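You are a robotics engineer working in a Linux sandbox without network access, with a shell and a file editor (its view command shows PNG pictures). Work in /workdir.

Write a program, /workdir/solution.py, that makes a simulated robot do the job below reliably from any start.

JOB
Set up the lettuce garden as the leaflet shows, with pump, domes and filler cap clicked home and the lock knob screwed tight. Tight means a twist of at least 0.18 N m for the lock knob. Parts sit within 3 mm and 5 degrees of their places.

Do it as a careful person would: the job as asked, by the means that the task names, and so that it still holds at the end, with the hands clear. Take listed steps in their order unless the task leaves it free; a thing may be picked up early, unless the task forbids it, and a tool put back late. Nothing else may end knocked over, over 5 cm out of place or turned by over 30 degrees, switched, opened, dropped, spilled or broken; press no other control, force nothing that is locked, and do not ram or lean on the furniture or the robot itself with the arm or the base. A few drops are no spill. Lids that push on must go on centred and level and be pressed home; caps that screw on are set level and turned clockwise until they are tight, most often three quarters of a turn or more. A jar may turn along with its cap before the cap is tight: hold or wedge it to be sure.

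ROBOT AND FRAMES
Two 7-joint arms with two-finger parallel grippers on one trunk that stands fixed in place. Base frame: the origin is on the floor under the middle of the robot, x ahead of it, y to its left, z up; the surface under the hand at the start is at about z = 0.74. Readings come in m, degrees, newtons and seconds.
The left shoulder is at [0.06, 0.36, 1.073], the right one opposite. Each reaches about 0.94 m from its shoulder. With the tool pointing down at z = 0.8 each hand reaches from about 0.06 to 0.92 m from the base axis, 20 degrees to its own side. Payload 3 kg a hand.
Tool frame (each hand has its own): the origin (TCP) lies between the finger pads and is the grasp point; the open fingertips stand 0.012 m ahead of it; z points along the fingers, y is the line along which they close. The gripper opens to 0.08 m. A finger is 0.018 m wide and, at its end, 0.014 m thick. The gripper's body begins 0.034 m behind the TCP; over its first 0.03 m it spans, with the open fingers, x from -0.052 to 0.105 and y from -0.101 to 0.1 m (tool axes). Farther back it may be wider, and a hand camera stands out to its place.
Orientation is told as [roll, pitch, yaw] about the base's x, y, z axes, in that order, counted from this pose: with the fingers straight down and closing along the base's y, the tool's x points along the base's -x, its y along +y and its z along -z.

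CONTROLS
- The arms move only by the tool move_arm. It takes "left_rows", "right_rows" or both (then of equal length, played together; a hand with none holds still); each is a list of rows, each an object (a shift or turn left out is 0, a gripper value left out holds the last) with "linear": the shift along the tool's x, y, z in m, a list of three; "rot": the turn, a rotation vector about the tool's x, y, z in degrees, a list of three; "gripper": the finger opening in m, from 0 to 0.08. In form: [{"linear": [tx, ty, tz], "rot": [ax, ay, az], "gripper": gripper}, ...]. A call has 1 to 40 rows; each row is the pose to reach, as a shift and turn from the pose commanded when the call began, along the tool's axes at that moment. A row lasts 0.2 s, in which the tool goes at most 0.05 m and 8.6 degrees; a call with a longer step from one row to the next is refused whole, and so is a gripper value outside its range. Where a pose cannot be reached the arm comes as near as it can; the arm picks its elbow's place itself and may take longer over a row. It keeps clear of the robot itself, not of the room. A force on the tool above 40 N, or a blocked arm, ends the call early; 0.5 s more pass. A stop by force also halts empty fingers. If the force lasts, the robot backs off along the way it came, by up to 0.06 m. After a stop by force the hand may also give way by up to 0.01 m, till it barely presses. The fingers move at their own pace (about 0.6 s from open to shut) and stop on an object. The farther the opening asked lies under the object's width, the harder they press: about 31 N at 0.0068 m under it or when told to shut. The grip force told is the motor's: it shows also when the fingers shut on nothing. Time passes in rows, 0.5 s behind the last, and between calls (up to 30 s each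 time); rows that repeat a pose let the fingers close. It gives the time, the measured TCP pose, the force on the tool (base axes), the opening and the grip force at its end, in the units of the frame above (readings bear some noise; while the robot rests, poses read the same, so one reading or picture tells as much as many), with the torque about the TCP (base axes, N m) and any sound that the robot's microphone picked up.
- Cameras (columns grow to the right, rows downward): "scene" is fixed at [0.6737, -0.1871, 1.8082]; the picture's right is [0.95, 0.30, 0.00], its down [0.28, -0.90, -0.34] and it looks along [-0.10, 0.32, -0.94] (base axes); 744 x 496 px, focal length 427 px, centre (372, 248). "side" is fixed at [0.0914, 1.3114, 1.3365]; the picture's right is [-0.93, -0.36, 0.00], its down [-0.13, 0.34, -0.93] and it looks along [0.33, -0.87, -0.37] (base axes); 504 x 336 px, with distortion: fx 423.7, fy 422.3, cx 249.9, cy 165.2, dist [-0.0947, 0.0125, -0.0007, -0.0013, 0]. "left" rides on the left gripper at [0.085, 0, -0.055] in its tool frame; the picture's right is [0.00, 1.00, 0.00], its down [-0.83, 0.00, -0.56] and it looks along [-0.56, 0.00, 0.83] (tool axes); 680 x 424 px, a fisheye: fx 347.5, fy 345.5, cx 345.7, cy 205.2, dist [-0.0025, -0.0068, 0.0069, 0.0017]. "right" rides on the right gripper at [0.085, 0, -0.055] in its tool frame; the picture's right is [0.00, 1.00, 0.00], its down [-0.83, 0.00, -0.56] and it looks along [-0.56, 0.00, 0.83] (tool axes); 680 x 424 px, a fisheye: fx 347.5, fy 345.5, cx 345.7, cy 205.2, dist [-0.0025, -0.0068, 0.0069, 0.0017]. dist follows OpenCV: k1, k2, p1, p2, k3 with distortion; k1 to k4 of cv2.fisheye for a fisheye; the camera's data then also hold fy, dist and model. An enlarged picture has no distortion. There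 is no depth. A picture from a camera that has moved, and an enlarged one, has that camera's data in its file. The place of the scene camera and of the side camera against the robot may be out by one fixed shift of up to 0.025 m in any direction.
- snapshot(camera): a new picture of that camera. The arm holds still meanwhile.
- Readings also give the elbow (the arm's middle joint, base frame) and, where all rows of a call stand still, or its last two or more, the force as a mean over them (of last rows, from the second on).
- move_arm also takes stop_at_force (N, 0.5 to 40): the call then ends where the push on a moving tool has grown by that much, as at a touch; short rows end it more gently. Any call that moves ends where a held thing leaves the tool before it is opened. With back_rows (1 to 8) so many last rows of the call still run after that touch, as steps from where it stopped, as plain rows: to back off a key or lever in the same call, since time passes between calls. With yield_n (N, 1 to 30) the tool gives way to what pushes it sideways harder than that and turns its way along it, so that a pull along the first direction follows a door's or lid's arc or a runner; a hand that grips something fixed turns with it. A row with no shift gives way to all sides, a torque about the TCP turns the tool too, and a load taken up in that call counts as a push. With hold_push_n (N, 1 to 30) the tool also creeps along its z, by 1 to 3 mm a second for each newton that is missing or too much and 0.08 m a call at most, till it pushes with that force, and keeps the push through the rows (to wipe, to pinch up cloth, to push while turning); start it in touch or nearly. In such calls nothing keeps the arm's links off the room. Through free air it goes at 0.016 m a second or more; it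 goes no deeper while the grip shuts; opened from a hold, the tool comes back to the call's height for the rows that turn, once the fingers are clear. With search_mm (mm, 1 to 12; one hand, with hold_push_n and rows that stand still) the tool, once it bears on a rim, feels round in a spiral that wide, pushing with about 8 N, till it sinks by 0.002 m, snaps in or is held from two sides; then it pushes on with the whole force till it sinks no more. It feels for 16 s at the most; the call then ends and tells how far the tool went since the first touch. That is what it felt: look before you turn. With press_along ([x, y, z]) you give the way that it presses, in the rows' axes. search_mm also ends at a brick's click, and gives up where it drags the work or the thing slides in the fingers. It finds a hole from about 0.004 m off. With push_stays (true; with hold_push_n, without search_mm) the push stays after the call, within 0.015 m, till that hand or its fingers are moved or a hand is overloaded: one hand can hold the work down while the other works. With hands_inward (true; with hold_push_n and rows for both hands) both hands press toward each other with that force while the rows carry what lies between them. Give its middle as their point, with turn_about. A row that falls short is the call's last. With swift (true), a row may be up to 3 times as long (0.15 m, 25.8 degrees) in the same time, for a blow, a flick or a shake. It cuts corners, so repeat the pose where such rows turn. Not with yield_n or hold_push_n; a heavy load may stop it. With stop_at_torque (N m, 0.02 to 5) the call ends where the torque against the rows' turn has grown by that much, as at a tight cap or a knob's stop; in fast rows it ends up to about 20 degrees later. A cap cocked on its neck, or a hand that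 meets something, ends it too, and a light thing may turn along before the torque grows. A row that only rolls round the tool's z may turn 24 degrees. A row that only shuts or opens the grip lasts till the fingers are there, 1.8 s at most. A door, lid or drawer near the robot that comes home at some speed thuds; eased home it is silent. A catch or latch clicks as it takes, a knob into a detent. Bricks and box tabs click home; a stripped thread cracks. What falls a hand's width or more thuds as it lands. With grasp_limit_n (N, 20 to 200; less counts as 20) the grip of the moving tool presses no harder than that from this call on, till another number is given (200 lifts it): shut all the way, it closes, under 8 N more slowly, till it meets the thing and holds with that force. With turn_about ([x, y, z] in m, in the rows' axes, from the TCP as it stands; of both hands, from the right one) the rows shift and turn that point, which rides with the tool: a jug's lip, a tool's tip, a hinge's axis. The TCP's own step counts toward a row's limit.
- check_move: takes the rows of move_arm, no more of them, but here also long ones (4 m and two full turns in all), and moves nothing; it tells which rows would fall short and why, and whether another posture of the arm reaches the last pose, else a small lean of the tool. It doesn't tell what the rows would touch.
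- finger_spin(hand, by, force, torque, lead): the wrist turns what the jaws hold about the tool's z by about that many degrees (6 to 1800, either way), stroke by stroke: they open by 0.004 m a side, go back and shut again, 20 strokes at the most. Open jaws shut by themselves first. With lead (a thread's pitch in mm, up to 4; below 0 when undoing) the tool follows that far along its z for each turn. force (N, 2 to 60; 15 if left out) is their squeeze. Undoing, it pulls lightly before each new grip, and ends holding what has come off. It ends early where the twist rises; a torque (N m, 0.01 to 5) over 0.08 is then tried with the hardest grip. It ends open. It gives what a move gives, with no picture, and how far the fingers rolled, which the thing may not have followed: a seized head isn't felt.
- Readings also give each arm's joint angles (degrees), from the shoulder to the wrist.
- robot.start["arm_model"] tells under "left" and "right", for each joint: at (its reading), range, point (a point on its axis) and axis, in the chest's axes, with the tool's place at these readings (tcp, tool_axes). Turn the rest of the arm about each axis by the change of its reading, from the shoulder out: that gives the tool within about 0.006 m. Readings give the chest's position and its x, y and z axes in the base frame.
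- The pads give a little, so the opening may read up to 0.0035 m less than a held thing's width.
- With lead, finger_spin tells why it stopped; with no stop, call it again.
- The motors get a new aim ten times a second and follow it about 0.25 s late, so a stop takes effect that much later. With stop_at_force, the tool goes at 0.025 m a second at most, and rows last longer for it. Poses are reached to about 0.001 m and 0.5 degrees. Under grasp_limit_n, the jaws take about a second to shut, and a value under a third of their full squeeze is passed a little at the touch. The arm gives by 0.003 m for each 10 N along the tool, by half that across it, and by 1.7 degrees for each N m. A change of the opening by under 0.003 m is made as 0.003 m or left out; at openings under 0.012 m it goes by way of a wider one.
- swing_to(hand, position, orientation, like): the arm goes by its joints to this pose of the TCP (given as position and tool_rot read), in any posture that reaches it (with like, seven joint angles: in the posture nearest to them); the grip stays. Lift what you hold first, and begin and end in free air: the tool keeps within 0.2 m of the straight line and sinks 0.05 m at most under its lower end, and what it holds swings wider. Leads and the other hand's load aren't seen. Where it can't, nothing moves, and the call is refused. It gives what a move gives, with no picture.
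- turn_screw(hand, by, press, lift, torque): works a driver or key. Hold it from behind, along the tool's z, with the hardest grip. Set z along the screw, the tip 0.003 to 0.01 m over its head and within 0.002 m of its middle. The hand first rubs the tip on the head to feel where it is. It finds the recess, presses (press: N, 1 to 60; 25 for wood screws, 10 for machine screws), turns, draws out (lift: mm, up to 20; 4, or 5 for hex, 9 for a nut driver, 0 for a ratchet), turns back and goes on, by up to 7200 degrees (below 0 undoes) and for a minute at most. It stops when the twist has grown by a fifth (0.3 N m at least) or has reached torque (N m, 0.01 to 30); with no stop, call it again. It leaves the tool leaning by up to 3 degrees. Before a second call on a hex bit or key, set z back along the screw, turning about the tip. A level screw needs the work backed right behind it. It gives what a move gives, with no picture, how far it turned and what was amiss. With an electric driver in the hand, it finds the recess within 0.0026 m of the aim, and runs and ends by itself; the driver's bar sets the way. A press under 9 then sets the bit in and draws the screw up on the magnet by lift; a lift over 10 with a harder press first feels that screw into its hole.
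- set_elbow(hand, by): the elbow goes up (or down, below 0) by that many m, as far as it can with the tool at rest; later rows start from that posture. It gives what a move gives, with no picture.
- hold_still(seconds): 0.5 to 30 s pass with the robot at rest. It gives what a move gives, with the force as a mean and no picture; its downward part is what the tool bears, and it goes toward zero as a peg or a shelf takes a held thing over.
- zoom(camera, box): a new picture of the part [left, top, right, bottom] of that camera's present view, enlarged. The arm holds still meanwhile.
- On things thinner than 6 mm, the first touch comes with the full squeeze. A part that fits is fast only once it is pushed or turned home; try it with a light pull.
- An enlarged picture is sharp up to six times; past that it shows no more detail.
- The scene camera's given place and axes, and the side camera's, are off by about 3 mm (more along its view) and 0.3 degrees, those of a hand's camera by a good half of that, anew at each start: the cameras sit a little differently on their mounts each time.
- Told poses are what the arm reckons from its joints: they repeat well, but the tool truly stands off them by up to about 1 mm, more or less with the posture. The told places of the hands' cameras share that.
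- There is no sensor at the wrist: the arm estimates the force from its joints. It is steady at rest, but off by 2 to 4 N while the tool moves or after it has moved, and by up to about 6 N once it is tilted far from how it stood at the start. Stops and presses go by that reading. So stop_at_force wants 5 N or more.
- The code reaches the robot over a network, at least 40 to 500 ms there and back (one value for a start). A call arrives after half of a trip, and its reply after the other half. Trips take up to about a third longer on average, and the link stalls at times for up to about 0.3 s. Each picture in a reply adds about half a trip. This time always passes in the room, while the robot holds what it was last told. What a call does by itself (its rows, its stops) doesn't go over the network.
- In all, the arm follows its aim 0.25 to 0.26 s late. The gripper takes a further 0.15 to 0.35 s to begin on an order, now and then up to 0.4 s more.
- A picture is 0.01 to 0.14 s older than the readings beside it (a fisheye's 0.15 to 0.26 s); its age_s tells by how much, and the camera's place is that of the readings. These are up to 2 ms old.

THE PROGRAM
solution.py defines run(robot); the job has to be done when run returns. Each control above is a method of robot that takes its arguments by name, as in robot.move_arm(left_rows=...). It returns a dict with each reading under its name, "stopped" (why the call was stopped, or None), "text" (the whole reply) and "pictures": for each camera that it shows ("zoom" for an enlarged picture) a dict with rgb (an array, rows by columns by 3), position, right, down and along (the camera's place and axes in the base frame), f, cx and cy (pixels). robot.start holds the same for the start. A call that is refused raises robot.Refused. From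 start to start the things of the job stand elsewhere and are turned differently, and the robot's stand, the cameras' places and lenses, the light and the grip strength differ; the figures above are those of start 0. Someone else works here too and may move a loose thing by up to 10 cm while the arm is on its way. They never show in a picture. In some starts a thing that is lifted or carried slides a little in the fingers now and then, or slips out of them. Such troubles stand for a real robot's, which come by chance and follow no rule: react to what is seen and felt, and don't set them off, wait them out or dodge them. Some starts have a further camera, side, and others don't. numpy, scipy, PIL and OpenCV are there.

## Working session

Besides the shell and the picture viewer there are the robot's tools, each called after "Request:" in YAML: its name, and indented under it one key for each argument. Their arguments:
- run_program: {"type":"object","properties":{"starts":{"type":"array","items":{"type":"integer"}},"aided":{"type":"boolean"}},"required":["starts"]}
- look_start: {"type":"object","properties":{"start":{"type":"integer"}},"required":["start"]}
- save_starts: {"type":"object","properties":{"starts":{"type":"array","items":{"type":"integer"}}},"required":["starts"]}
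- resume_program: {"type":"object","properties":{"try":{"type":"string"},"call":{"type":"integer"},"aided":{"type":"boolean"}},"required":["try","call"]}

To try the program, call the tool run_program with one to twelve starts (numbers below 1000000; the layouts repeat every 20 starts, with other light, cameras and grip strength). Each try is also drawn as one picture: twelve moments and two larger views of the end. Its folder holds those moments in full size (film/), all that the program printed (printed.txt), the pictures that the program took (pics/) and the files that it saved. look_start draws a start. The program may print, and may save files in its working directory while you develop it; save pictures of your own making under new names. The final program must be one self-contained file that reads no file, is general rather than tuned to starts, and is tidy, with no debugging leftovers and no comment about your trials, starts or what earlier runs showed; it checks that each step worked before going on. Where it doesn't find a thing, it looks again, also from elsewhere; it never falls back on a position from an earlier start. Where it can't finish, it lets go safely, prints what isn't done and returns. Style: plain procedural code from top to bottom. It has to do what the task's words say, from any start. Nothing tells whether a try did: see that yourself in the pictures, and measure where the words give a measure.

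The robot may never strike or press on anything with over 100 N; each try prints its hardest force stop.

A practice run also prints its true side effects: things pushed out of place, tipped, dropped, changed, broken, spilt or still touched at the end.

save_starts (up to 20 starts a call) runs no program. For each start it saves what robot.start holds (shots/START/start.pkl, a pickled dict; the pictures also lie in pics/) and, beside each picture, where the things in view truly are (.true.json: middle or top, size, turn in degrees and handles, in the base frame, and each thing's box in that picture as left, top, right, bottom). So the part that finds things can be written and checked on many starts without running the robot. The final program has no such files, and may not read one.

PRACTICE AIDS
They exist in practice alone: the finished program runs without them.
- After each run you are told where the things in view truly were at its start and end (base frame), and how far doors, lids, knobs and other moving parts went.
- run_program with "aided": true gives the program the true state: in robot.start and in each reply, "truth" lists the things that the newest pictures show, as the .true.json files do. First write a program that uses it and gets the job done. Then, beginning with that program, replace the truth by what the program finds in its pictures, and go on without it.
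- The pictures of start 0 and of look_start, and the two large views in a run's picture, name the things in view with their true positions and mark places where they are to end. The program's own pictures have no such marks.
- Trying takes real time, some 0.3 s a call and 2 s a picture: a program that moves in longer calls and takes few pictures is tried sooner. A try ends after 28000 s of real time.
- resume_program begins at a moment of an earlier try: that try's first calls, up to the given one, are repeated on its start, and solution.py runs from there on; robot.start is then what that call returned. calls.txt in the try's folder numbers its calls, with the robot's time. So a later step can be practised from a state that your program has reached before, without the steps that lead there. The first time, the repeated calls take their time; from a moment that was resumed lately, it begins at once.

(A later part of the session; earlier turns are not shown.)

```bash
cd /workdir; cat src/h_work.py
```

```text
# ---------------------------------------------------------------- handling

def look_at(hand, kind, pose):
    return look(hand, carry(pose, HULLS[kind]), 0.01)


def standing_leeway(kind, shift, tilt):
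    return [shift, shift, shift, tilt, tilt, 1 if LOOKS[kind].period else 0.01]


def square_up(view, pose, others):
    """The post looks much the same at neighbouring yaws, so each of them is fitted in turn."""
    starts = [home_in(view, SHAPES["post"], pose @ offset(yaw=yaw), 1.2 * MM, np.eye(3), pose[:3, 3], 0, others)
              for yaw in range(-21, 22, 3)]
    return best(fit([view], SHAPES["post"], start, [1, 1, 1, 0.05, 0.05, 0.7], others, FINE) for start in starts)


def pick(thing, way):
    """Looks at a part from above and again from between the fingers, grips it and lifts it off."""
    hand, kind, how = way.hand, thing.kind, HANDLING[thing.kind]

    def grip(height):
        return raised(grip_pose(kind, thing.pose, way.yaw, way.lean), height)

    park(HANDS[hand == "left"])
    travel(hand, grip(0.12 if kind in LARGE else 0.065))
    views = [look_at(hand, kind, thing.pose)]
    found = sighting(views[0], kind, thing.pose, 2.5 * MM, hiding(thing))
    if kind == "post":
        found = square_up(views[0], found.pose, hiding(thing) + holder(kind, found.pose))
    note("sight", kind, found.quality, (found.pose - thing.pose)[:3, 3] / MM, err(kind, found.pose))
    confirm(thing, found)
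    thing.pose, thing.sure = found.pose, False
    go(hand, grip(0.04), pace=0.02, gripper=how.width + GAPE)
    go(hand, grip(0.006), pace=0.005, stop_at_force=8)
    views.append(look_at(hand, kind, thing.pose))
    others = hiding(thing) + holder(kind, thing.pose)
    found = fit(views, SHAPES[kind], thing.pose, standing_leeway(kind, 1.5, 0.05), others)
    close = fit(views[1:], SHAPES[kind], found.pose, standing_leeway(kind, 0.3, 0.05), others, FINE)
    note("again", kind, close.quality, found.quality, (found.pose - thing.pose)[:3, 3] / MM, (close.pose - found.pose)[:3, 3] / MM, err(kind, found.pose))
    confirm(thing, close)
    thing.pose = found.pose
    move(hand, grip(0), pace=0.002, stop_at_force=6)
    astray = carry(inv(tool(hand)), grip(0)[:3, 3])
    set_fingers(hand, 0, grasp_limit_n=how.squeeze)
    hold = frame(astray * [1, 0, 1]) @ inv(grip_pose(kind, np.eye(4), way.yaw, way.lean))
    load = NS(thing=thing, hand=hand, hold=hold, opening=how.width - MM, turn=way.turn, origin=thing.pose, misses=0)
    note("gripped", kind, opening(hand), astray / MM)
    if norm(astray) > 4 * MM or not is_held(load):
        raise Trouble(f"the {kind} was not gripped")
    state.load, thing.sure, unladen = load, True, borne(hand)
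    if not LOOKS[kind].foot:
        state.vacant.append(middle_of(kind, thing.pose) - UP * (FLOORS.get(kind, TRAY) - TRAY))
    go(hand, raised(tool(hand), (LOOKS[kind].foot + 12) * MM), pace=0.012)
    if kind == "post" and borne(hand) > unladen + 5:
        go(hand, grip(0), pace=0.004)
        state.load, thing.sure = None, False
        raise Trouble("the post stuck in its holder")


def measure_hold(load):
    """Measures how the load lies in the fingers, where it may have slid or swung."""
    kind, how = load.thing.kind, HANDLING[load.thing.kind]
    view = look_at(load.hand, kind, tool(load.hand) @ load.hold)
    shape = SHAPES[kind]
    twist = 2 if kind == "pump" else 0.3 if how.flat else 0.01
    roll, tilt = (0.01, 0.01) if kind == "knob" else (0.3, np.degrees(2 * MM / norm(HULLS[kind] - how.grip, axis=1).max()))
    kept = fit([view], shape, view.tool @ load.hold, [0.3, 0.3, 0.3, roll, tilt / 5, twist], (), FINE, view.tool)
    starts = [home_in(view, shape, view.tool @ frame([0, 0, 0.003], spin([0, 3 * k * tilt, 0])) @ load.hold, 2 * MM,
                      view.tool[:3, [0, 2, 1]].T, view.tool[:3, 3], tilt) for k in range(-2, 3)]
    slid = best(fit([view], shape, start, [1, 0.3, 1, roll, tilt, twist], (), FINE, view.tool) for start in starts)
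    found = slid if slid.quality > kept.quality + 0.12 else kept
    change = inv(view.tool) @ found.pose @ inv(load.hold)
    note("hold", "SLID" if found is slid else "kept", kind, kept.quality, slid.quality, change[:3, 3] / MM, Rotation.from_matrix(change[:3, :3]).as_rotvec(degrees=True), err(kind, found.pose))
    if not is_held(load):
        raise Trouble(f"the {kind} has left the fingers")
    load.hold = inv(view.tool) @ found.pose
    return found.quality


def nominal(thing):
    """The pose of a part of the garden, level and at the height that its seat gives it."""
    height = TABLE if thing.kind == "base" else nominal(thing.host)[2, 3] + thing.seat[2, 3]
    return upright([*thing.pose[:2, 3], height], heading(thing.pose[:, 0]))


def pin_down(hand, base):
    """Measures the bare base from three sides. A fit may take one edge of its rim for the other, so both are tried."""
    views, leeway = views_of(hand, base), [2, 2, 0.15, 0.03, 0.03, 1]
    found = sighting(views[0], "base", nominal(base), 2 * MM, hiding(base))
    found = fit(views, SHAPES["base"], found.pose, leeway, hiding(base))
    for _ in range(2):
        starts = [found.pose @ offset(x, y) for x in (-RIM, 0, RIM) for y in (-RIM, 0, RIM)]
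        found = best(fit(views, SHAPES["base"], start, leeway, hiding(base), FINE) for start in starts)
    note("pinned", "base", found.quality, (found.pose - nominal(base))[:3, 3] / MM, err("base", found.pose))
    confirm(base, found)
    relocate(base, found.pose)


def measure_host(load, host, point):
    """Measures the part that is to take the load, most closely round a point. The deck serves as a guide to the base."""
    kind, shape, deck = host.kind, SHAPES[host.kind], the("deck")
    radii = [0.035] if kind not in LARGE else [0.11] if load.thing is deck else [0.11, 0.035]
    views = [look(load.hand, point, radius) for radius in radii]
    held = [(SHAPES[load.thing.kind], tool(load.hand) @ load.hold)]
    if kind == "base" and in_garden(deck):
        found = sighting(views[0], "deck", nominal(deck), 2 * MM, hiding(deck, load.thing) + held)
        note("guide", "deck", found.quality, (found.pose - nominal(deck))[:3, 3] / MM, err("deck", found.pose))
        confirm(deck, found)
        relocate(deck, found.pose)
    others = hiding(host, load.thing) + held
    pose, tilt = (host.pose, 1.5) if kind == "hood" else (nominal(host), 0.3 if kind == "post" else 0.03)
    leeway = [2, 2, 0.15, tilt, tilt, 1 if LOOKS[kind].period else 0.01]
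    found = fit(views, shape, pose, leeway, others, FINE if landmark().kind == "base" else WIDE, frame(point))
    if kind != "base":
        start = home_in(views[0], shape, pose, 2 * MM, np.eye(3), point, kind in LARGE, others)
        other = fit(views, shape, start, leeway, others, WIDE, frame(point))
        found = other if other.quality > found.quality + 0.1 else found
    note("host", kind, found.quality, (found.pose - nominal(host))[:3, 3] / MM, angle_between(found.pose[:3, 2], UP), err(kind, found.pose))
    confirm(host, found)
    relocate(host, found.pose)


def line_up(load, host, seat):
    """Hovers by the place, measures the load and its host, and gives the tool pose that seats the load."""
    kind, how = load.thing.kind, HANDLING[load.thing.kind]

    def seated():
        place = host.pose @ seat @ offset(yaw=load.turn)
        return upright(place[:3, 3], heading(place[:, 0])) @ inv(load.hold)

    def measure():
        if measure_hold(load) < 0.3:
            raise Trouble(f"the {kind} lies askew in the fingers")
        measure_host(load, host, (host.pose @ seat)[:3, 3] + UP * how.entry * (kind != "hood"))

    hover = raised(seated(), how.entry + 0.025)
    if how.peek:
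        x, y, height = np.array(how.peek) * MM
        shifts = [(host.pose @ seat)[:3, 3] - carry(seated(), [x, side * y, 0.03]) for side in (1, -1)]
        asides = [frame(shift * [1, 1, 0] + UP * height) @ seated() for shift in shifts]
        hover = within_reach(load.hand, min(asides, key=lambda pose: overreach(load.hand, pose)))
    park(HANDS[load.hand == "left"])
    travel(load.hand, hover)
    measure()
    if kind == "deck":
        go(load.hand, raised(seated(), how.entry + 0.015), pace=0.02)
        measure()
    return seated()


def press(hand, force, **options):
    downward = (tool(hand)[:3, :3].T @ -UP).tolist()
    command("move_arm", **{hand + "_rows": [{}] * 8}, hold_push_n=force, press_along=downward, **options)


def tip_in(load, goal):
    """Lowers the deck into the tank by one corner, slides that corner against the walls and lays the deck level."""
    hand, corner = load.hand, frame(SHAPES["deck"][0].high * MM) @ offset(z=-6)

    def tipped(shift, height, share=1):
        lean = frame(turn=spin(share * DECK_TIP))
        return goal @ load.hold @ corner @ offset(shift, shift, height) @ lean @ inv(load.hold @ corner)

    go(hand, tipped(-2, 20), pace=0.02)
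    go(hand, tipped(-2, 9), pace=0.004, stop_at_force=8)
    stopped = move(hand, tipped(-2, 1.5), pace=0.0015, stop_at_force=6)
    note("tipped", stopped, (tool(hand) - tipped(-2, 1.5))[:3, 3] / MM)
    if tool(hand)[2, 3] > tipped(-2, 4)[2, 3]:
        raise Trouble("the deck caught on the rim")
    go(hand, tipped(1.8, 1.5), pace=0.001)
    stopped = move(hand, tipped(1.3, 0.5, 0), pace=0.001, stop_at_force=8)
    note("levelled", stopped, (tool(hand) - tipped(1.3, 0.5, 0))[:3, 3] / MM)
    press(hand, HANDLING["deck"].push)
    measure_hold(load)
    lying = tool(hand) @ load.hold
    note("lying", (lying - goal @ load.hold)[:3, 3] / MM, angle_between(lying[:3, 2], UP))
    if angle_between(lying[:3, 2], UP) > 1.5 or abs((lying - goal @ load.hold)[2, 3]) > 2.5 * MM:
        raise Trouble("the deck did not come to rest on its seat")


def insert(load, host, goal):
    """Feels the load into its place and presses it home."""
    hand, kind, how = load.hand, load.thing.kind, HANDLING[load.thing.kind]

    def left():
        return tool(hand)[2, 3] - goal[2, 3]

    go(hand, raised(goal, how.entry + 0.015), pace=0.02)
    go(hand, raised(goal, how.entry + 0.003), pace=0.004, stop_at_force=8)
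    state.heard = ""
    stopped = move(hand, raised(goal, max(how.entry - 0.006, how.short)), pace=0.0015, stop_at_force=6)
    note("entry", kind, "STOPPED" if stopped else "", (tool(hand) - goal)[:3, 3] / MM)
    if stopped and is_held(load) and left() > how.entry - 0.0015 and kind not in ("dome", "knob"):
        press(hand, max(how.push, 8), search_mm=4)
        note("search", kind, (tool(hand) - goal)[:3, 3] / MM)
        shift = frame((tool(hand) - goal)[:3, 3] * [1, 1, 0])
        goal = shift @ goal
        relocate(host, shift @ host.pose)
    if left() > how.short + 0.002 and how.entry > 0.012:
        stopped = move(hand, raised(goal, how.short + 0.001), pace=0.003, stop_at_force=8)
        note("slide", kind, "STOPPED" if stopped else "", (tool(hand) - goal)[:3, 3] / MM)
    for force in (how.push, 30) if how.clicks else (how.push,):
        if force and is_held(load) and left() < how.short + max(how.entry / 2, 0.01):
            press(hand, force)
            note("press", kind, force, (tool(hand) - goal)[:3, 3] / MM, state.heard)
        if "snap" in state.heard:
            break
    if how.clicks and "snap" not in state.heard:
        raise Trouble(f"the {kind} did not click home")
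    if not how.clicks and not -6 * MM < left() - how.short < max(how.slack, how.entry / 6):
        raise Trouble(f"the {kind} did not come to rest on its seat")


def screw_down(hand):
    """Turns the knob until a fresh grip gets it no farther; one that binds early is taken off again."""
    start, rolled, stops = tool(hand), 0, 0
    for _ in range(8):
        reply = command("finger_spin", hand=hand, by=1440, force=20, torque=KNOB_TWIST, lead=1.0)
        rolled += reply["fingers rolled"]
        stops = stops + 1 if "twist" in (reply["stopped"] or "") else 0
        note("spin", rolled, tool(hand)[:3, 3], reply["stopped"])
        if stops > 1 and reply["fingers rolled"] < 45:
            break
        if tool(hand)[2, 3] > start[2, 3] + MM:
            set_fingers(hand, HANDLING["knob"].width + GAPE)
            move(hand, raised(start, -KNOB_TRAVEL * MM / 2), pace=0.002, stop_at_force=6)
    else:
        raise Impasse("the knob did not come tight")
    if rolled < 1400:
        command("finger_spin", hand=hand, by=-rolled - 400, force=30, lead=-1.0)
        raise Trouble("the knob bound before it was down")


def settled(views, thing):
    """The best fit to a part in or above its place, and whether it stands proud of its seat."""
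    kind, shape, others, fits = thing.kind, SHAPES[thing.kind], hiding(thing), []
    leeway = standing_leeway(kind, 1, 1.5 if kind in LARGE else 0.2)
    for height in np.arange(0, min(HANDLING[kind].entry, 0.02), 0.004):
        pose = raised(thing.pose, height)
        for start in (pose, home_in(views[-1], shape, pose, 1.2 * MM, np.eye(3), pose[:3, 3], kind in LARGE, others)):
            found = fit(views, shape, start, leeway, others)
            found.proud = (middle_of(kind, found.pose) - middle_of(kind, thing.pose))[2] > HANDLING[kind].slack
            fits.append(found)
    return max(fits, key=lambda each: each.quality - 0.1 * each.proud)


def inspect(hand, thing):
    """Draws the hand away from a part that it has let go, and checks that the part has gone all the way down."""
    kind, bar = thing.kind, 0.45 if thing.kind in LARGE else 0.2
    views = [look_at(hand, kind, thing.pose)]
    go(hand, raised(tool(hand), 0.06), pace=0.02)
    found = settled([*views, look_at(hand, kind, thing.pose)], thing)
    note("placed", kind, found.quality, (found.pose - thing.pose)[:3, 3] / MM, angle_between(found.pose[:3, 2], UP), found.proud, err(kind, thing.pose))
    if found.proud or found.quality < bar + 0.05:
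        found = settled(views_of(hand, thing), thing)
        note("REPLACED", kind, found.quality, (found.pose - thing.pose)[:3, 3] / MM, angle_between(found.pose[:3, 2], UP), found.proud, err(kind, thing.pose))
    if found.proud or found.quality < bar:
        thing.host, thing.pose, thing.sure = None, found.pose, found.quality >= bar
        raise Trouble(f"the {kind} does not sit in its place")
    if kind in LARGE:
        relocate(thing, found.pose)


def place(load, host, seat):
    """Seats the load and lets it go. A click or the knob's twist shows that it is home, or else a look."""
    hand, thing, kind = load.hand, load.thing, load.thing.kind
    goal = line_up(load, host, seat)
    if kind == "deck":
        tip_in(load, goal)
    else:
        insert(load, host, goal)
    if kind == "knob":
        screw_down(hand)
    else:
        set_fingers(hand, HANDLING[kind].width + GAPE / 2)
    state.load, thing.host, thing.seat = None, host, seat
    thing.pose = host.pose @ seat @ frame(turn=spin([HOOD_SAG * (kind == "hood"), 0, 0]))
    if HANDLING[kind].clicks or kind == "knob":
        go(hand, raised(tool(hand), 0.06), pace=0.02)
    else:
        inspect(hand, thing)
    return thing


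def put_down(load, spot):
    """Stands the load on the table or in its holder, and lets it go."""
    hand, kind = load.hand, load.thing.kind
    park(HANDS[hand == "left"])
    travel(hand, raised(spot @ inv(load.hold), 0.02 + LOOKS[kind].foot * MM))
    measure_hold(load)
    goal = upright(spot[:3, 3], heading(spot[:, 0])) @ inv(load.hold)
    go(hand, raised(goal, 0.01 + LOOKS[kind].foot * MM), pace=0.01)
    move(hand, raised(goal, -0.005), pace=0.002, stop_at_force=6)
    if LOOKS[kind].foot and tool(hand)[2, 3] > goal[2, 3] + 0.005:
        press(hand, 8, search_mm=4)
    set_fingers(hand, HANDLING[kind].width + GAPE)
    state.load, load.thing.pose = None, spot
    go(hand, raised(tool(hand), 0.05), pace=0.02)


def fetch(thing, way):
    note("way", thing.kind, way)
    if way.hand not in state.mount:
        calibrate(way.hand)
    if landmark().kind == "base":
        pin_down(way.hand, landmark())
    pick(thing, way)


def pass_on(thing, goal):
    """Stands a part on a vacant spot from which it gets to its place in one more move, or else in two."""
    spots = [upright(spot) for spot in sorted(state.vacant, key=lambda each: abs(each[1] - goal[1, 3]))
             if not any(covers(other, spot, LOOKS[thing.kind].radius + 5) for other in state.things)]
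    handy = [spot for spot in spots if best_way(thing, spot, goal)]
    onward = (spot for spot in spots if any(best_way(thing, spot, other, PASSING_LEANS) for other in handy))
    for spot in chain(handy, onward):
        way = best_way(thing, thing.pose, spot, PASSING_LEANS)
        if way:
            fetch(thing, way)
            return put_down(state.load, spot @ offset(yaw=way.turn))
    raise Impasse(f"the hands cannot bring the {thing.kind} to its place")


def take(kind, goal):
    """Picks up the part of this kind that is easiest to bring to the goal pose."""
    loose = [thing for thing in state.things if thing.kind == kind and not in_garden(thing)]
    loose = [thing for thing in loose if apart(thing.pose, goal) < 0.01] or loose
    for _ in range(3):
        ways = [(thing, way) for thing in loose for way in [best_way(thing, thing.pose, goal)] if way]
        if ways:
            return fetch(*min(ways, key=lambda each: each[1].effort))
        pass_on(min(loose, key=lambda thing: apart(thing.pose, goal)), goal)
    raise Trouble(f"no hand reaches both the {kind} and its place")


# ---------------------------------------------------------------- the job

def lower_back(load):
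    """Lowers a load that has slipped and hangs by its tip to where it stood, until it touches."""
    hand, gripped = load.hand, load.origin @ inv(load.hold)
    if apart(tool(hand), gripped) > 3 * MM:
        load.opening, load.hold = opening(hand), frame([0, 0, DANGLE]) @ load.hold
        travel(hand, raised(gripped, DANGLE + (LOOKS[load.thing.kind].foot + 12) * MM))
    move(hand, gripped, pace=0.004, stop_at_force=5)


def back_off():
    """Draws the hands up and away from the work, and notes a load that has been lost."""
    load = state.load
    if load and not is_held(load):
        if opening(load.hand) > 1.5 * MM and state.reading[load.hand + "_grip_force"] > 10:
            lower_back(load)
        lost = tool(load.hand) @ load.hold
        load.thing.pose = upright([*lost[:2, 3], FLOORS.get(load.thing.kind, TRAY)], heading(lost[:, 0]))
        load.thing.sure, state.load = False, None
    for hand in HANDS:
        if not carrying(hand):
            set_fingers(hand, min(0.08, opening(hand) + GAPE))
        if tool(hand)[2, 3] < PARKING[hand][2] - 0.01:
            move(hand, raised(tool(hand), 0.07), pace=0.008, stop_at_force=20)


def recover():
    back_off()
    if state.load:
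        state.load.misses += 1
        if state.load.misses > 2 or landmark().kind == "base":
            put_down(state.load, state.load.origin)
    for thing in state.things:
        if not thing.sure:
            seek(thing)
            break


def install(kind, host, seat):
    """Brings a part of this kind into its seat on the host, with a fresh look after whatever goes wrong."""
    for attempt in range(ATTEMPTS):
        try:
            if attempt:
                recover()
            if lacking():
                survey()
            if not state.load:
                take(kind, raised(host.pose @ seat, HANDLING[kind].short))
            thing = place(state.load, host, seat)
            state.done.append(kind)
            return thing
        except Trouble as trouble:
            print(f"At the {kind}: {trouble}.")
            note("TROUBLE", kind, trouble)
    raise Impasse(f"the {kind} could not be set in its place")


def assemble():
    base = the("base")
    install("pump", base, offset(z=5))
    deck = install("deck", base, offset(z=85))
    install("cap", deck, offset(*CAP_HOLE, -7))
    install("gauge", deck, offset(*GAUGE_HOLE, -55))
    baskets = [install("basket", deck, offset(*hole, -40)) for hole in BASKET_HOLES]
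    for basket in baskets:
        install("plug", basket, offset(z=4))
    for basket in baskets:
        install("dome", basket, offset(z=52))
    post = install("post", base, offset(*SOCKET, 25))
    hood = install("hood", post, offset(z=200))
    install("knob", hood, offset(z=19 + KNOB_TRAVEL))


def leave():
    """Puts back what is still held and takes both hands clear."""
    back_off()
    if state.load:
        put_down(state.load, state.load.origin)
    for hand in HANDS:
        park(hand)


def run(robot):
    state.robot, state.reading = robot, robot.start
    try:
        for hand in HANDS:
            park(hand)
        survey()
        assemble()
        print("The lettuce garden is set up.")
    except (Trouble, Impasse) as trouble:
        undone = [kind for kind in HANDLING if state.done.count(kind) < COUNTS.get(kind, 1)]
        print(f"Stopped: {trouble}. Not done: {', '.join(undone)}.")
    try:
        leave()
    except Trouble as trouble:
        print(f"The hands could not be taken clear: {trouble}.")
```

```bash
cd /workdir; cat src/a_geom.py src/b_parts.py src/c_fit.py
```

```text
"""Sets up the lettuce garden, step by step as the leaflet shows.

Every part is found by fitting a wire model of it to the pictures of the hand cameras. It is then
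gripped, measured again in the fingers, brought over its place, felt into it and checked.
Poses are 4 x 4 matrices in metres; the parts' own shapes are in millimetres.
"""
from itertools import chain, islice
from types import SimpleNamespace as NS

import cv2
import numpy as np
from numpy.linalg import inv, norm
from scipy.ndimage import maximum_filter, median_filter
from scipy.spatial.transform import Rotation

MM = 0.001
UP = np.array([0.0, 0.0, 1.0])
TABLE = 0.740
TRAY = TABLE + 4 * MM
TOOL_DOWN = np.diag([-1.0, 1.0, -1.0])
HANDS = ("left", "right")

state = NS(robot=None, reading=None, heard="", mount={}, pictures=0, cache={}, things=[], load=None, vacant=[], done=[])


class Trouble(Exception):
    """A step went wrong in a way that calls for a fresh look."""


class Impasse(Exception):
    """The job cannot go on."""


# ---------------------------------------------------------------- poses

def frame(position=(0, 0, 0), turn=np.eye(3)):
    pose = np.eye(4)
    pose[:3, :3], pose[:3, 3] = turn, position
    return pose


def spin(vector):
    return Rotation.from_rotvec(vector, degrees=True).as_matrix()


def euler(roll, pitch, yaw):
    return Rotation.from_euler("xyz", [roll, pitch, yaw], degrees=True).as_matrix()


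def upright(position, yaw=0.0):
    return frame(position, spin([0, 0, yaw]))


def offset(x=0.0, y=0.0, z=0.0, yaw=0.0):
    return upright(np.array([x, y, z]) * MM, yaw)


def raised(pose, height):
    return frame(pose[:3, 3] + UP * height, pose[:3, :3])


def nudged(pose, change):
    """The pose shifted by change[:3] mm and turned about its origin by change[3:] degrees."""
    return frame(pose[:3, 3] + np.asarray(change[:3]) * MM, spin(change[3:]) @ pose[:3, :3])


def carry(pose, points):
    return np.asarray(points) @ pose[:3, :3].T + pose[:3, 3]


def unit(vectors):
    return vectors / np.maximum(norm(vectors, axis=-1, keepdims=True), 1e-12)


def heading(vector):
    return np.degrees(np.arctan2(vector[1], vector[0]))


def wrapped(angle):
    return (angle + 180) % 360 - 180


def angle_between(a, b):
    return np.degrees(np.arccos(np.clip(unit(a) @ unit(b), -1, 1)))


def apart(a, b):
    """The level distance between two poses."""
    return norm(a[:2, 3] - b[:2, 3])


# ---------------------------------------------------------------- shapes

def box(low, high, fillet=0.0, trim=1.0, cut=False, drawn=True):
    return NS(form="box", low=np.array(low, float), high=np.array(high, float), fillet=fillet, trim=trim,
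              cut=cut, drawn=drawn)


def block(half_x, half_y, bottom, top, x=0.0, y=0.0, **options):
    return box([x - half_x, y - half_y, bottom], [x + half_x, y + half_y, top], **options)


def lathe(profile, rings, x=0.0, y=0.0, cut=False, ripple=0.0):
    """A round body from (radius, height) pairs; rings are the pairs that show as an edge, ripple is its fluting."""
    return NS(form="lathe", profile=np.array(profile, float), rings=rings, at=np.array([x, y, 0.0]), cut=cut,
              drawn=True, ripple=ripple)


def bore(radius, bottom, top, x=0.0, y=0.0, rings=(1, 2)):
    return lathe([(radius, bottom - 2), (radius, bottom), (radius, top), (radius, top + 2)], rings, x, y, cut=True)


def line(start, end, printed=False):
    return NS(form="line", start=np.array(start, float), end=np.array(end, float), printed=printed)


def rectangle(half_x, half_y, z, x=0.0, y=0.0, trim=1.0):
    return ([line([x - half_x + trim, y + s * half_y, z], [x + half_x - trim, y + s * half_y, z]) for s in (-1, 1)]
            + [line([x + s * half_x, y - half_y + trim, z], [x + s * half_x, y + half_y - trim, z]) for s in (-1, 1)])


RIM = 2.9
BASKET_HOLES = [(-62, -27), (-62, 27), (62, -27), (62, 27)]
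CAP_HOLE, GAUGE_HOLE, SOCKET = (0, -36), (0, 36), (0, 74.1)
SLATS = [first + side * 8.125 * k for first, side in ((30.3, 1), (-33.3, -1)) for k in range(7)]
DOME_TOP = [(18.15 * np.cos(a), 23.8 + 11.9 * np.sin(a)) for a in np.radians(np.arange(0, 90, 14.8))]

SHAPES = {
    "base": [block(105, 60, 0, 84.7, drawn=False), block(102, 57, 4, 95, cut=True, drawn=False),
             *rectangle(105, 60, 84.7, trim=7), *rectangle(105 - RIM, 60 - RIM, 84.7, trim=7),
             *rectangle(105, 60, 0, trim=7),
             line([-94, 52.1, 79], [94, 52.1, 79]), line([-94, -52.1, 79], [94, -52.1, 79]),
             block(14.1, 14.1, 0, 85, *SOCKET), block(9.3, 9.3, 25, 95, *SOCKET, cut=True, drawn=False),
             *rectangle(11.3, 11.3, 85, *SOCKET),
             block(21.6, 16.6, 4.2, 13.7), block(18.6, 13.6, 4, 20, cut=True, drawn=False), *rectangle(18.6, 13.6, 4.4)],
    "deck": [block(101.5, 56.5, -6, 0, trim=6), *[bore(15.4, -6, 0, *hole) for hole in BASKET_HOLES],
             bore(6.12, -6, 0, *GAUGE_HOLE), bore(10.8, -6, 0, *CAP_HOLE), block(21.7, 6, -3, 20, fillet=2.5)],
    "pump": [block(18, 13, 0, 38, fillet=2.9), lathe([(4, 38), (4, 48)], [1])],
    "cap": [lathe([(8.6, 0), (10.3, 2), (10.3, 7), (14.5, 7.01), (14.5, 10), (8, 10.01), (8, 24)], [4, 6])],
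    "gauge": [lathe([(5.8, 0), (5.8, 55), (9.5, 55.01), (9.5, 58.3), (7, 58.31), (7, 80.3), (5, 83.3)], [3])],
    "basket": [lathe([(11.9, 0), (15, 40), (19, 40.01), (19, 52), (15, 52.01), (15, 55)], [3, 5]),
               bore(12.1, 20, 55, rings=[2])],
    "plug": [lathe([(7.3, 0), (8.6, 3), (11.4, 60)], [2])],
    "dome": [lathe([(18.15, 0), *DOME_TOP], [1])],
    "post": [block(9, 9, 2, 200), block(6, 6, 200, 217.9), block(5, 5, 210, 219.4),
             lathe([(2.8, 219.4), (2.8, 229.8), (1.8, 231)], [2])],
    "hood": [block(100, 45, 0, 11.5, 0, -74.2, fillet=4.5, trim=4), block(11, 37.5, 4, 26.8, 0, -71.3, fillet=4),
             block(16.2, 16.2, 0, 19), block(6.1, 6.1, -2, 25, cut=True, drawn=False), *rectangle(6.1, 6.1, 19),
             block(16, 9, 2, 10, 0, -25, drawn=False),
             *[line([x, -98, 11.5], [x, -50, 11.5], printed=True) for slat in SLATS for x in (slat - 1.8, slat + 1.8)],
             *[line([x - 1, y, 11.5], [x + 1, y, 11.5], printed=True) for x in SLATS for y in (-99.2, -49.2)]],
    "knob": [lathe([(7.3, 0), (7.3, 13.1), (14.7, 13.11), (14.7, 24.5), (13.2, 26)], [3, 4], ripple=0.75)],
}


def depth_in(shape, points):
    """How deep points lie inside a shape; below zero outside it."""
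    x, y, z = np.moveaxis(points, -1, 0).astype(np.float32, order="C")
    depth = np.full_like(x, -1000)
    for piece in shape:
        if piece.form == "box":
            over = [np.maximum(low - along, along - high) + piece.fillet
                    for along, low, high in zip((x, y, z), piece.low.tolist(), piece.high.tolist())]
            outside = np.sqrt(sum(np.maximum(each, 0) ** 2 for each in over))
            inside = piece.fillet - outside - np.minimum(np.maximum(np.maximum(over[0], over[1]), over[2]), 0)
        elif piece.form == "lathe":
            radii, heights = piece.profile.T
            inside = np.interp(z, heights, radii) - np.sqrt((x - piece.at[0]) ** 2 + (y - piece.at[1]) ** 2)
            inside = np.minimum(inside, np.minimum(z - heights[0], heights[-1] - z))
        else:
            continue
        depth = np.minimum(depth, -inside) if piece.cut else np.maximum(depth, inside)
    return depth


def stretch(start, end, step, trim=0.0):
    length = norm(end - start)
    count = max(1, int((length - 2 * trim) / step))
    shares = (trim + (length - 2 * trim) * (np.arange(count) + 0.5) / count) / length
    return start + shares[:, None] * (end - start), np.tile((end - start) / length, (count, 1))


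def box_outline(piece, eye, step):
    corners = (piece.low + piece.fillet, piece.high - piece.fillet)
    for axis in range(3):
        across = [(axis + 1) % 3, (axis + 2) % 3]
        for sides in ((0, 0), (0, 1), (1, 0), (1, 1)):
            start, end = corners[0].copy(), corners[1].copy()
            start[across] = end[across] = [corners[side][k] for side, k in zip(sides, across)]
            if norm(end - start) < 2 * piece.trim + 2:
                continue
            points, ways = stretch(start, end, step, piece.trim)
            if not piece.fillet:
                yield points, ways
                continue
            for sign in (1, -1):
                outward = sign * unit(np.cross(ways, eye - points))
                grazed = (outward[:, across] * (np.array(sides) - 0.5) >= 0).all(1)
                yield (points + outward * piece.fillet)[grazed], ways[grazed]


def lathe_outline(piece, eye, step):
    eye = eye - piece.at
    spans = np.diff(np.vstack([piece.profile[0] * [0, 1], piece.profile, piece.profile[-1] * [0, 1]]), axis=0)
    for index, (radius, z) in enumerate(piece.profile):
        angles = np.linspace(0, 2 * np.pi, max(12, int(6.28 * radius / step)), endpoint=False)
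        cos, sin = np.cos(angles), np.sin(angles)
        below, above = ((eye[0] * cos + eye[1] * sin - radius) * rise > (eye[2] - z) * run
                        for run, rise in spans[index:index + 2])
        shown = ((below != above) & (not piece.cut)) | (index in piece.rings)
        yield (piece.at + np.c_[radius * cos, radius * sin, z + 0 * cos])[shown], np.c_[-sin, cos, 0 * cos][shown]
    for start, end in zip(piece.profile[:-1], piece.profile[1:]):
        if piece.cut or end[1] - start[1] < 0.1:
            continue
        points, ways = stretch(start, end, step)
        cos = (points[:, 0] - (points[:, 1] - eye[2]) * ways[:, 0] / ways[:, 1]) / max(norm(eye[:2]), 1e-6)
        points, ways, cos = points[abs(cos) < 1], ways[abs(cos) < 1], cos[abs(cos) < 1]
        for sign in (1, -1):
            angles = np.arctan2(eye[1], eye[0]) + sign * np.arccos(cos)
            outward = np.c_[np.cos(angles), np.sin(angles)]
            yield piece.at + np.c_[points[:, :1] * outward, points[:, 1]], np.c_[ways[:, :1] * outward, ways[:, 1]]


def outline(shape, eye, step):
    """Points on the edges and silhouettes of a shape as seen from eye, with their directions."""
    runs = []
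    for piece in shape:
        if piece.form == "line":
            runs.append(stretch(piece.start, piece.end, step))
        elif piece.drawn:
            runs += (box_outline if piece.form == "box" else lathe_outline)(piece, eye, step)
    return np.vstack([points for points, _ in runs]), np.vstack([ways for _, ways in runs])


def fingers(width):
    half = width / MM / 2
    return [piece for side in (-1, 1) for piece in (block(9.5, 7, -7, 12, 0, side * (half + 7)),
                                                    block(11, 9, -34, -7, 0, side * (half + 17)))]


HAND_BODY = [block(24, 102, -150, -34), box([0, -20, -100], [106, 20, -36]), box([-52, -18, -100], [0, 18, -38]),
             block(46, 46, -280, -100)]
EYES = [np.array([x, y, 1]) * 1000.0 for x in (-1, 1) for y in (-1, 1)]
HULLS = {kind: np.unique(np.vstack([outline(shape, eye, 6)[0] for eye in EYES]).round(), axis=0) * MM
         for kind, shape in SHAPES.items()}

# ---------------------------------------------------------------- seeing

CACHE_BYTES = 45e6
WIDE = (3, 2, 1.2, 0.7, 0.5)
FINE = (1.5, 1, 0.7, 0.5)
SIGHT_STEPS = np.r_[1:8:1.0, 8:50:3.0, 50:150:5.0, 150:280:12.0]


def project(view, points, camera=None):
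    seen = carry(inv(view.camera if camera is None else camera), points)
    return seen[..., :2] / seen[..., 2:] * view.f + view.centre


def in_picture(view, pixels, margin=6):
    (height, width), columns, rows = view.rgb.shape[:2], pixels[..., 0], pixels[..., 1]
    return (columns > margin) & (columns < width - 1 - margin) & (rows > margin) & (rows < height - 1 - margin)


def pixels_per_mm(view, point):
    return view.f * MM / norm(point - view.camera[:3, 3])


def shrunk(view, scale):
    """The picture at a smaller scale, in tones that make edges in shadow as strong as lit ones."""
    small = cv2.resize(view.rgb.astype(np.float32), None, fx=scale, fy=scale, interpolation=cv2.INTER_AREA)
    return 100 * np.log(small + 25)


def sample(image, pixels):
    return cv2.remap(image, pixels.astype(np.float32), None, cv2.INTER_LINEAR, borderMode=cv2.BORDER_REPLICATE)


def unhidden(view, points, hiding):
    """Which of the points no (shape, pose, margin) in hiding covers in this view."""
    clear = np.ones(len(points), bool)
    toward = unit(view.camera[:3, 3] - points)
    for shape, pose, margin in hiding:
        starts, ways = (points - pose[:3, 3])[clear] @ pose[:3, :3] / MM, toward[clear] @ pose[:3, :3]
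        steps = np.maximum(-(starts * ways).sum(1) - 100, 0) + SIGHT_STEPS[:, None]
        sight = starts.T[:, None] + ways.T[:, None] * steps
        clear[clear] = depth_in(shape, np.moveaxis(sight, 0, -1)).max(0) < margin
    return clear


def visible_outline(view, shape, pose, step, others=()):
    """The outline that neither the fingers nor other (shape, pose) pairs hide, in the shape's axes and in metres."""
    points, ways = outline(shape, carry(inv(pose), view.camera[:3, 3]) / MM, step)
    placed = carry(pose, points * MM)
    shown = abs((unit(view.camera[:3, 3] - placed) * (ways @ pose[:3, :3].T)).sum(1)) < 0.97
    shown[shown] = unhidden(view, placed[shown], [(shape, pose, 0.12), (fingers(view.opening), view.tool, -0.6),
                                                  *[(other, place, -0.6) for other, place in others]])
    return points[shown] * MM, ways[shown]


def edge_maps(view, scale):
    """For eight directions, how clearly an edge runs that way at each pixel, from 0 to 255."""
    tones = cv2.GaussianBlur(shrunk(view, scale), (0, 0), 0.7)
    across, down = (cv2.Sobel(tones, -1, 1 - k, k) / 8 for k in (0, 1))
    angles = np.arange(8, dtype=np.float32) * np.pi / 8
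    slopes = np.array([np.sqrt(np.square(down * np.cos(a) - across * np.sin(a)) @ np.ones(3, np.float32)) for a in angles])
    slopes = np.maximum(slopes - np.roll(slopes, 4, axis=0), 0)
    return np.array([cv2.GaussianBlur(255 * s / (s + 4), (0, 0), 0.8) for s in slopes], np.uint8)


def soft_tones(view, _):
    return cv2.GaussianBlur(shrunk(view, 1), (0, 0), 0.9)


def cached(view, maker, key):
    """maker(view, key), kept while it is among the last few that were asked for."""
    entry = state.cache.pop((view.number, key), None)
    state.cache[view.number, key] = entry = maker(view, key) if entry is None else entry
    while sum(each.nbytes for each in state.cache.values()) > CACHE_BYTES:
        del state.cache[next(iter(state.cache))]
    return entry


def support(view, points, ways, pose, shifts, spacing):
    """How well edges bear out an outline at each of many shifts of its pose, from 0 to 1."""
    if len(points) < 8:
        return np.zeros(len(shifts))
    scale = min(1, 2 * MM / spacing / pixels_per_mm(view, pose[:3, 3]))
    maps = cached(view, edge_maps, 2 ** (np.round(2 * np.log2(scale)) / 2))
    placed = carry(pose, points)
    tangents = project(view, placed + ways @ pose[:3, :3].T * 1e-4) - project(view, placed)
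    directions = np.round(np.arctan2(tangents[:, 1], tangents[:, 0]) / (np.pi / 8)).astype(int) % 8
    seen, moves = carry(inv(view.camera), placed), shifts @ view.camera[:3, :3]
    x, y, z = (np.add.outer(moves[:, k], seen[:, k], dtype=np.float32) for k in range(3))
    columns, rows = (((along / z * view.f + centre + 0.5) * (maps.shape[2] / view.rgb.shape[1])).astype(np.int32)
                     for along, centre in zip((x, y), view.centre.tolist()))
    inside = (columns > 0) & (columns < maps.shape[2] - 1) & (rows > 0) & (rows < maps.shape[1] - 1)
    found = maps.take((directions * maps.shape[1] + rows) * maps.shape[2] + columns, mode="clip") * inside
    return found.sum(1) / 255 / np.maximum(inside.sum(1), 0.7 * len(points))


def nearest_edges(view, points, ways, reach):
    """Looks across an outline for edges, reach pixels each way: their places, normals and strengths."""
    tones = cached(view, soft_tones, "tones")
    pixels = project(view, points)
    tangents = unit(project(view, points + ways * 1e-4) - pixels)
    normals = tangents[:, ::-1] * [-1, 1]
    steps = np.arange(-reach - 2, reach + 3)
    profiles = np.mean([sample(tones, (pixels + tangents * k)[:, None] + normals[:, None] * steps[:, None])
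                        for k in (-4, -2, 0, 2, 4)], axis=0)
    slopes = norm(profiles[:, 2:] - profiles[:, :-2], axis=2) / 2
    before, slope, after, steps = slopes[:, :-2], slopes[:, 1:-1], slopes[:, 2:], steps[2:-2]
    merit = (slope >= before) * (slope > after) * slope / (slope + 5) * np.exp(-(steps / reach) ** 2)
    peak = (np.arange(len(points)), merit.argmax(1))
    bend = np.minimum(before[peak] - 2 * slope[peak] + after[peak], -1e-6)
    shifts = steps[peak[1]] + np.clip((before[peak] - after[peak]) / bend / 2, -0.5, 0.5)
    edges = pixels + normals * shifts[:, None]
    ends = sample(tones, edges[:, None] + tangents[:, None] * np.array([[-1.5], [1.5]]))
    strength = np.maximum(slope[peak] - norm(ends[:, 0] - ends[:, 1], axis=1) / 2, 0) * (merit[peak] > 0)
    return edges, normals, strength ** 2 / (strength ** 2 + 2)


def best(fits):
    return max(fits, key=lambda each: each.quality)


def fit(views, shape, pose, leeway, others=(), reaches=WIDE, about=None, mount_leeway=(1e-4,) * 6):
    """Fits a shape's pose, and if asked the camera's mount, to the edges in the views.

    leeway tells how far the pose may be off, in mm along and degrees round the axes of about. The
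    result's quality is the share of the visible outline that lies on an edge, in the view where that is least.
    """
    def changed(by):
        return about @ nudged(np.eye(4), by[:6]) @ inv(about) @ pose

    about = frame(pose[:3, 3]) if about is None else about
    mounts = [inv(view.tool) @ view.camera for view in views]
    prior = np.diag(np.r_[leeway, mount_leeway] ** -2.0)
    change, quality = np.zeros(12), 0.0
    for reach in np.maximum(reaches, 2 * getattr(shape[0], "ripple", 0)):
        placed, misses, slopes, weights, bands = changed(change), [], [], [], []
        for view, mount in zip(views, mounts):
            view.camera = view.tool @ nudged(mount, change[6:])
            scale = pixels_per_mm(view, placed[:3, 3])
            points, ways = visible_outline(view, shape, placed, max(0.8, 5 / scale), others)
            inside = in_picture(view, project(view, carry(placed, points)))
            if inside.sum() < 8:
                continue
            points, ways, band = points[inside], ways[inside], max(3, round(reach * scale))
            edges, normals, strengths = nearest_edges(view, carry(placed, points), ways @ placed[:3, :3].T, band)
            tried = np.array([((project(view, carry(changed(x), points), view.tool @ nudged(mount, x[6:]))
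                                - edges) * normals).sum(1) for x in change + np.vstack([np.zeros(12), np.eye(12) / 100])])
            misses.append(tried[0])
            slopes.append((tried[1:] - tried[0]).T * 100)
            weights.append(strengths)
            bands.append(np.full(len(points), max(0.8, band / 3.5, scale / 4.5)))
        if not misses:
            break
        ends = np.cumsum([len(each) for each in misses])[:-1]
        misses, slopes, weights, bands = map(np.concatenate, (misses, slopes, weights, bands))
        step = np.zeros(12)
        for _ in range(8):
            trust = weights / (1 + ((misses + slopes @ step) / bands) ** 2) ** 2
            step = -np.linalg.solve(slopes.T @ (slopes * trust[:, None]) + prior,
                                    slopes.T @ (trust * misses) + prior @ change)
        change += step
        quality = min(map(np.mean, np.split(weights * (abs(misses + slopes @ step) < 1.5 * bands), ends)))
    return NS(pose=changed(change), mount=nudged(mounts[0], change[6:]), quality=quality)
```

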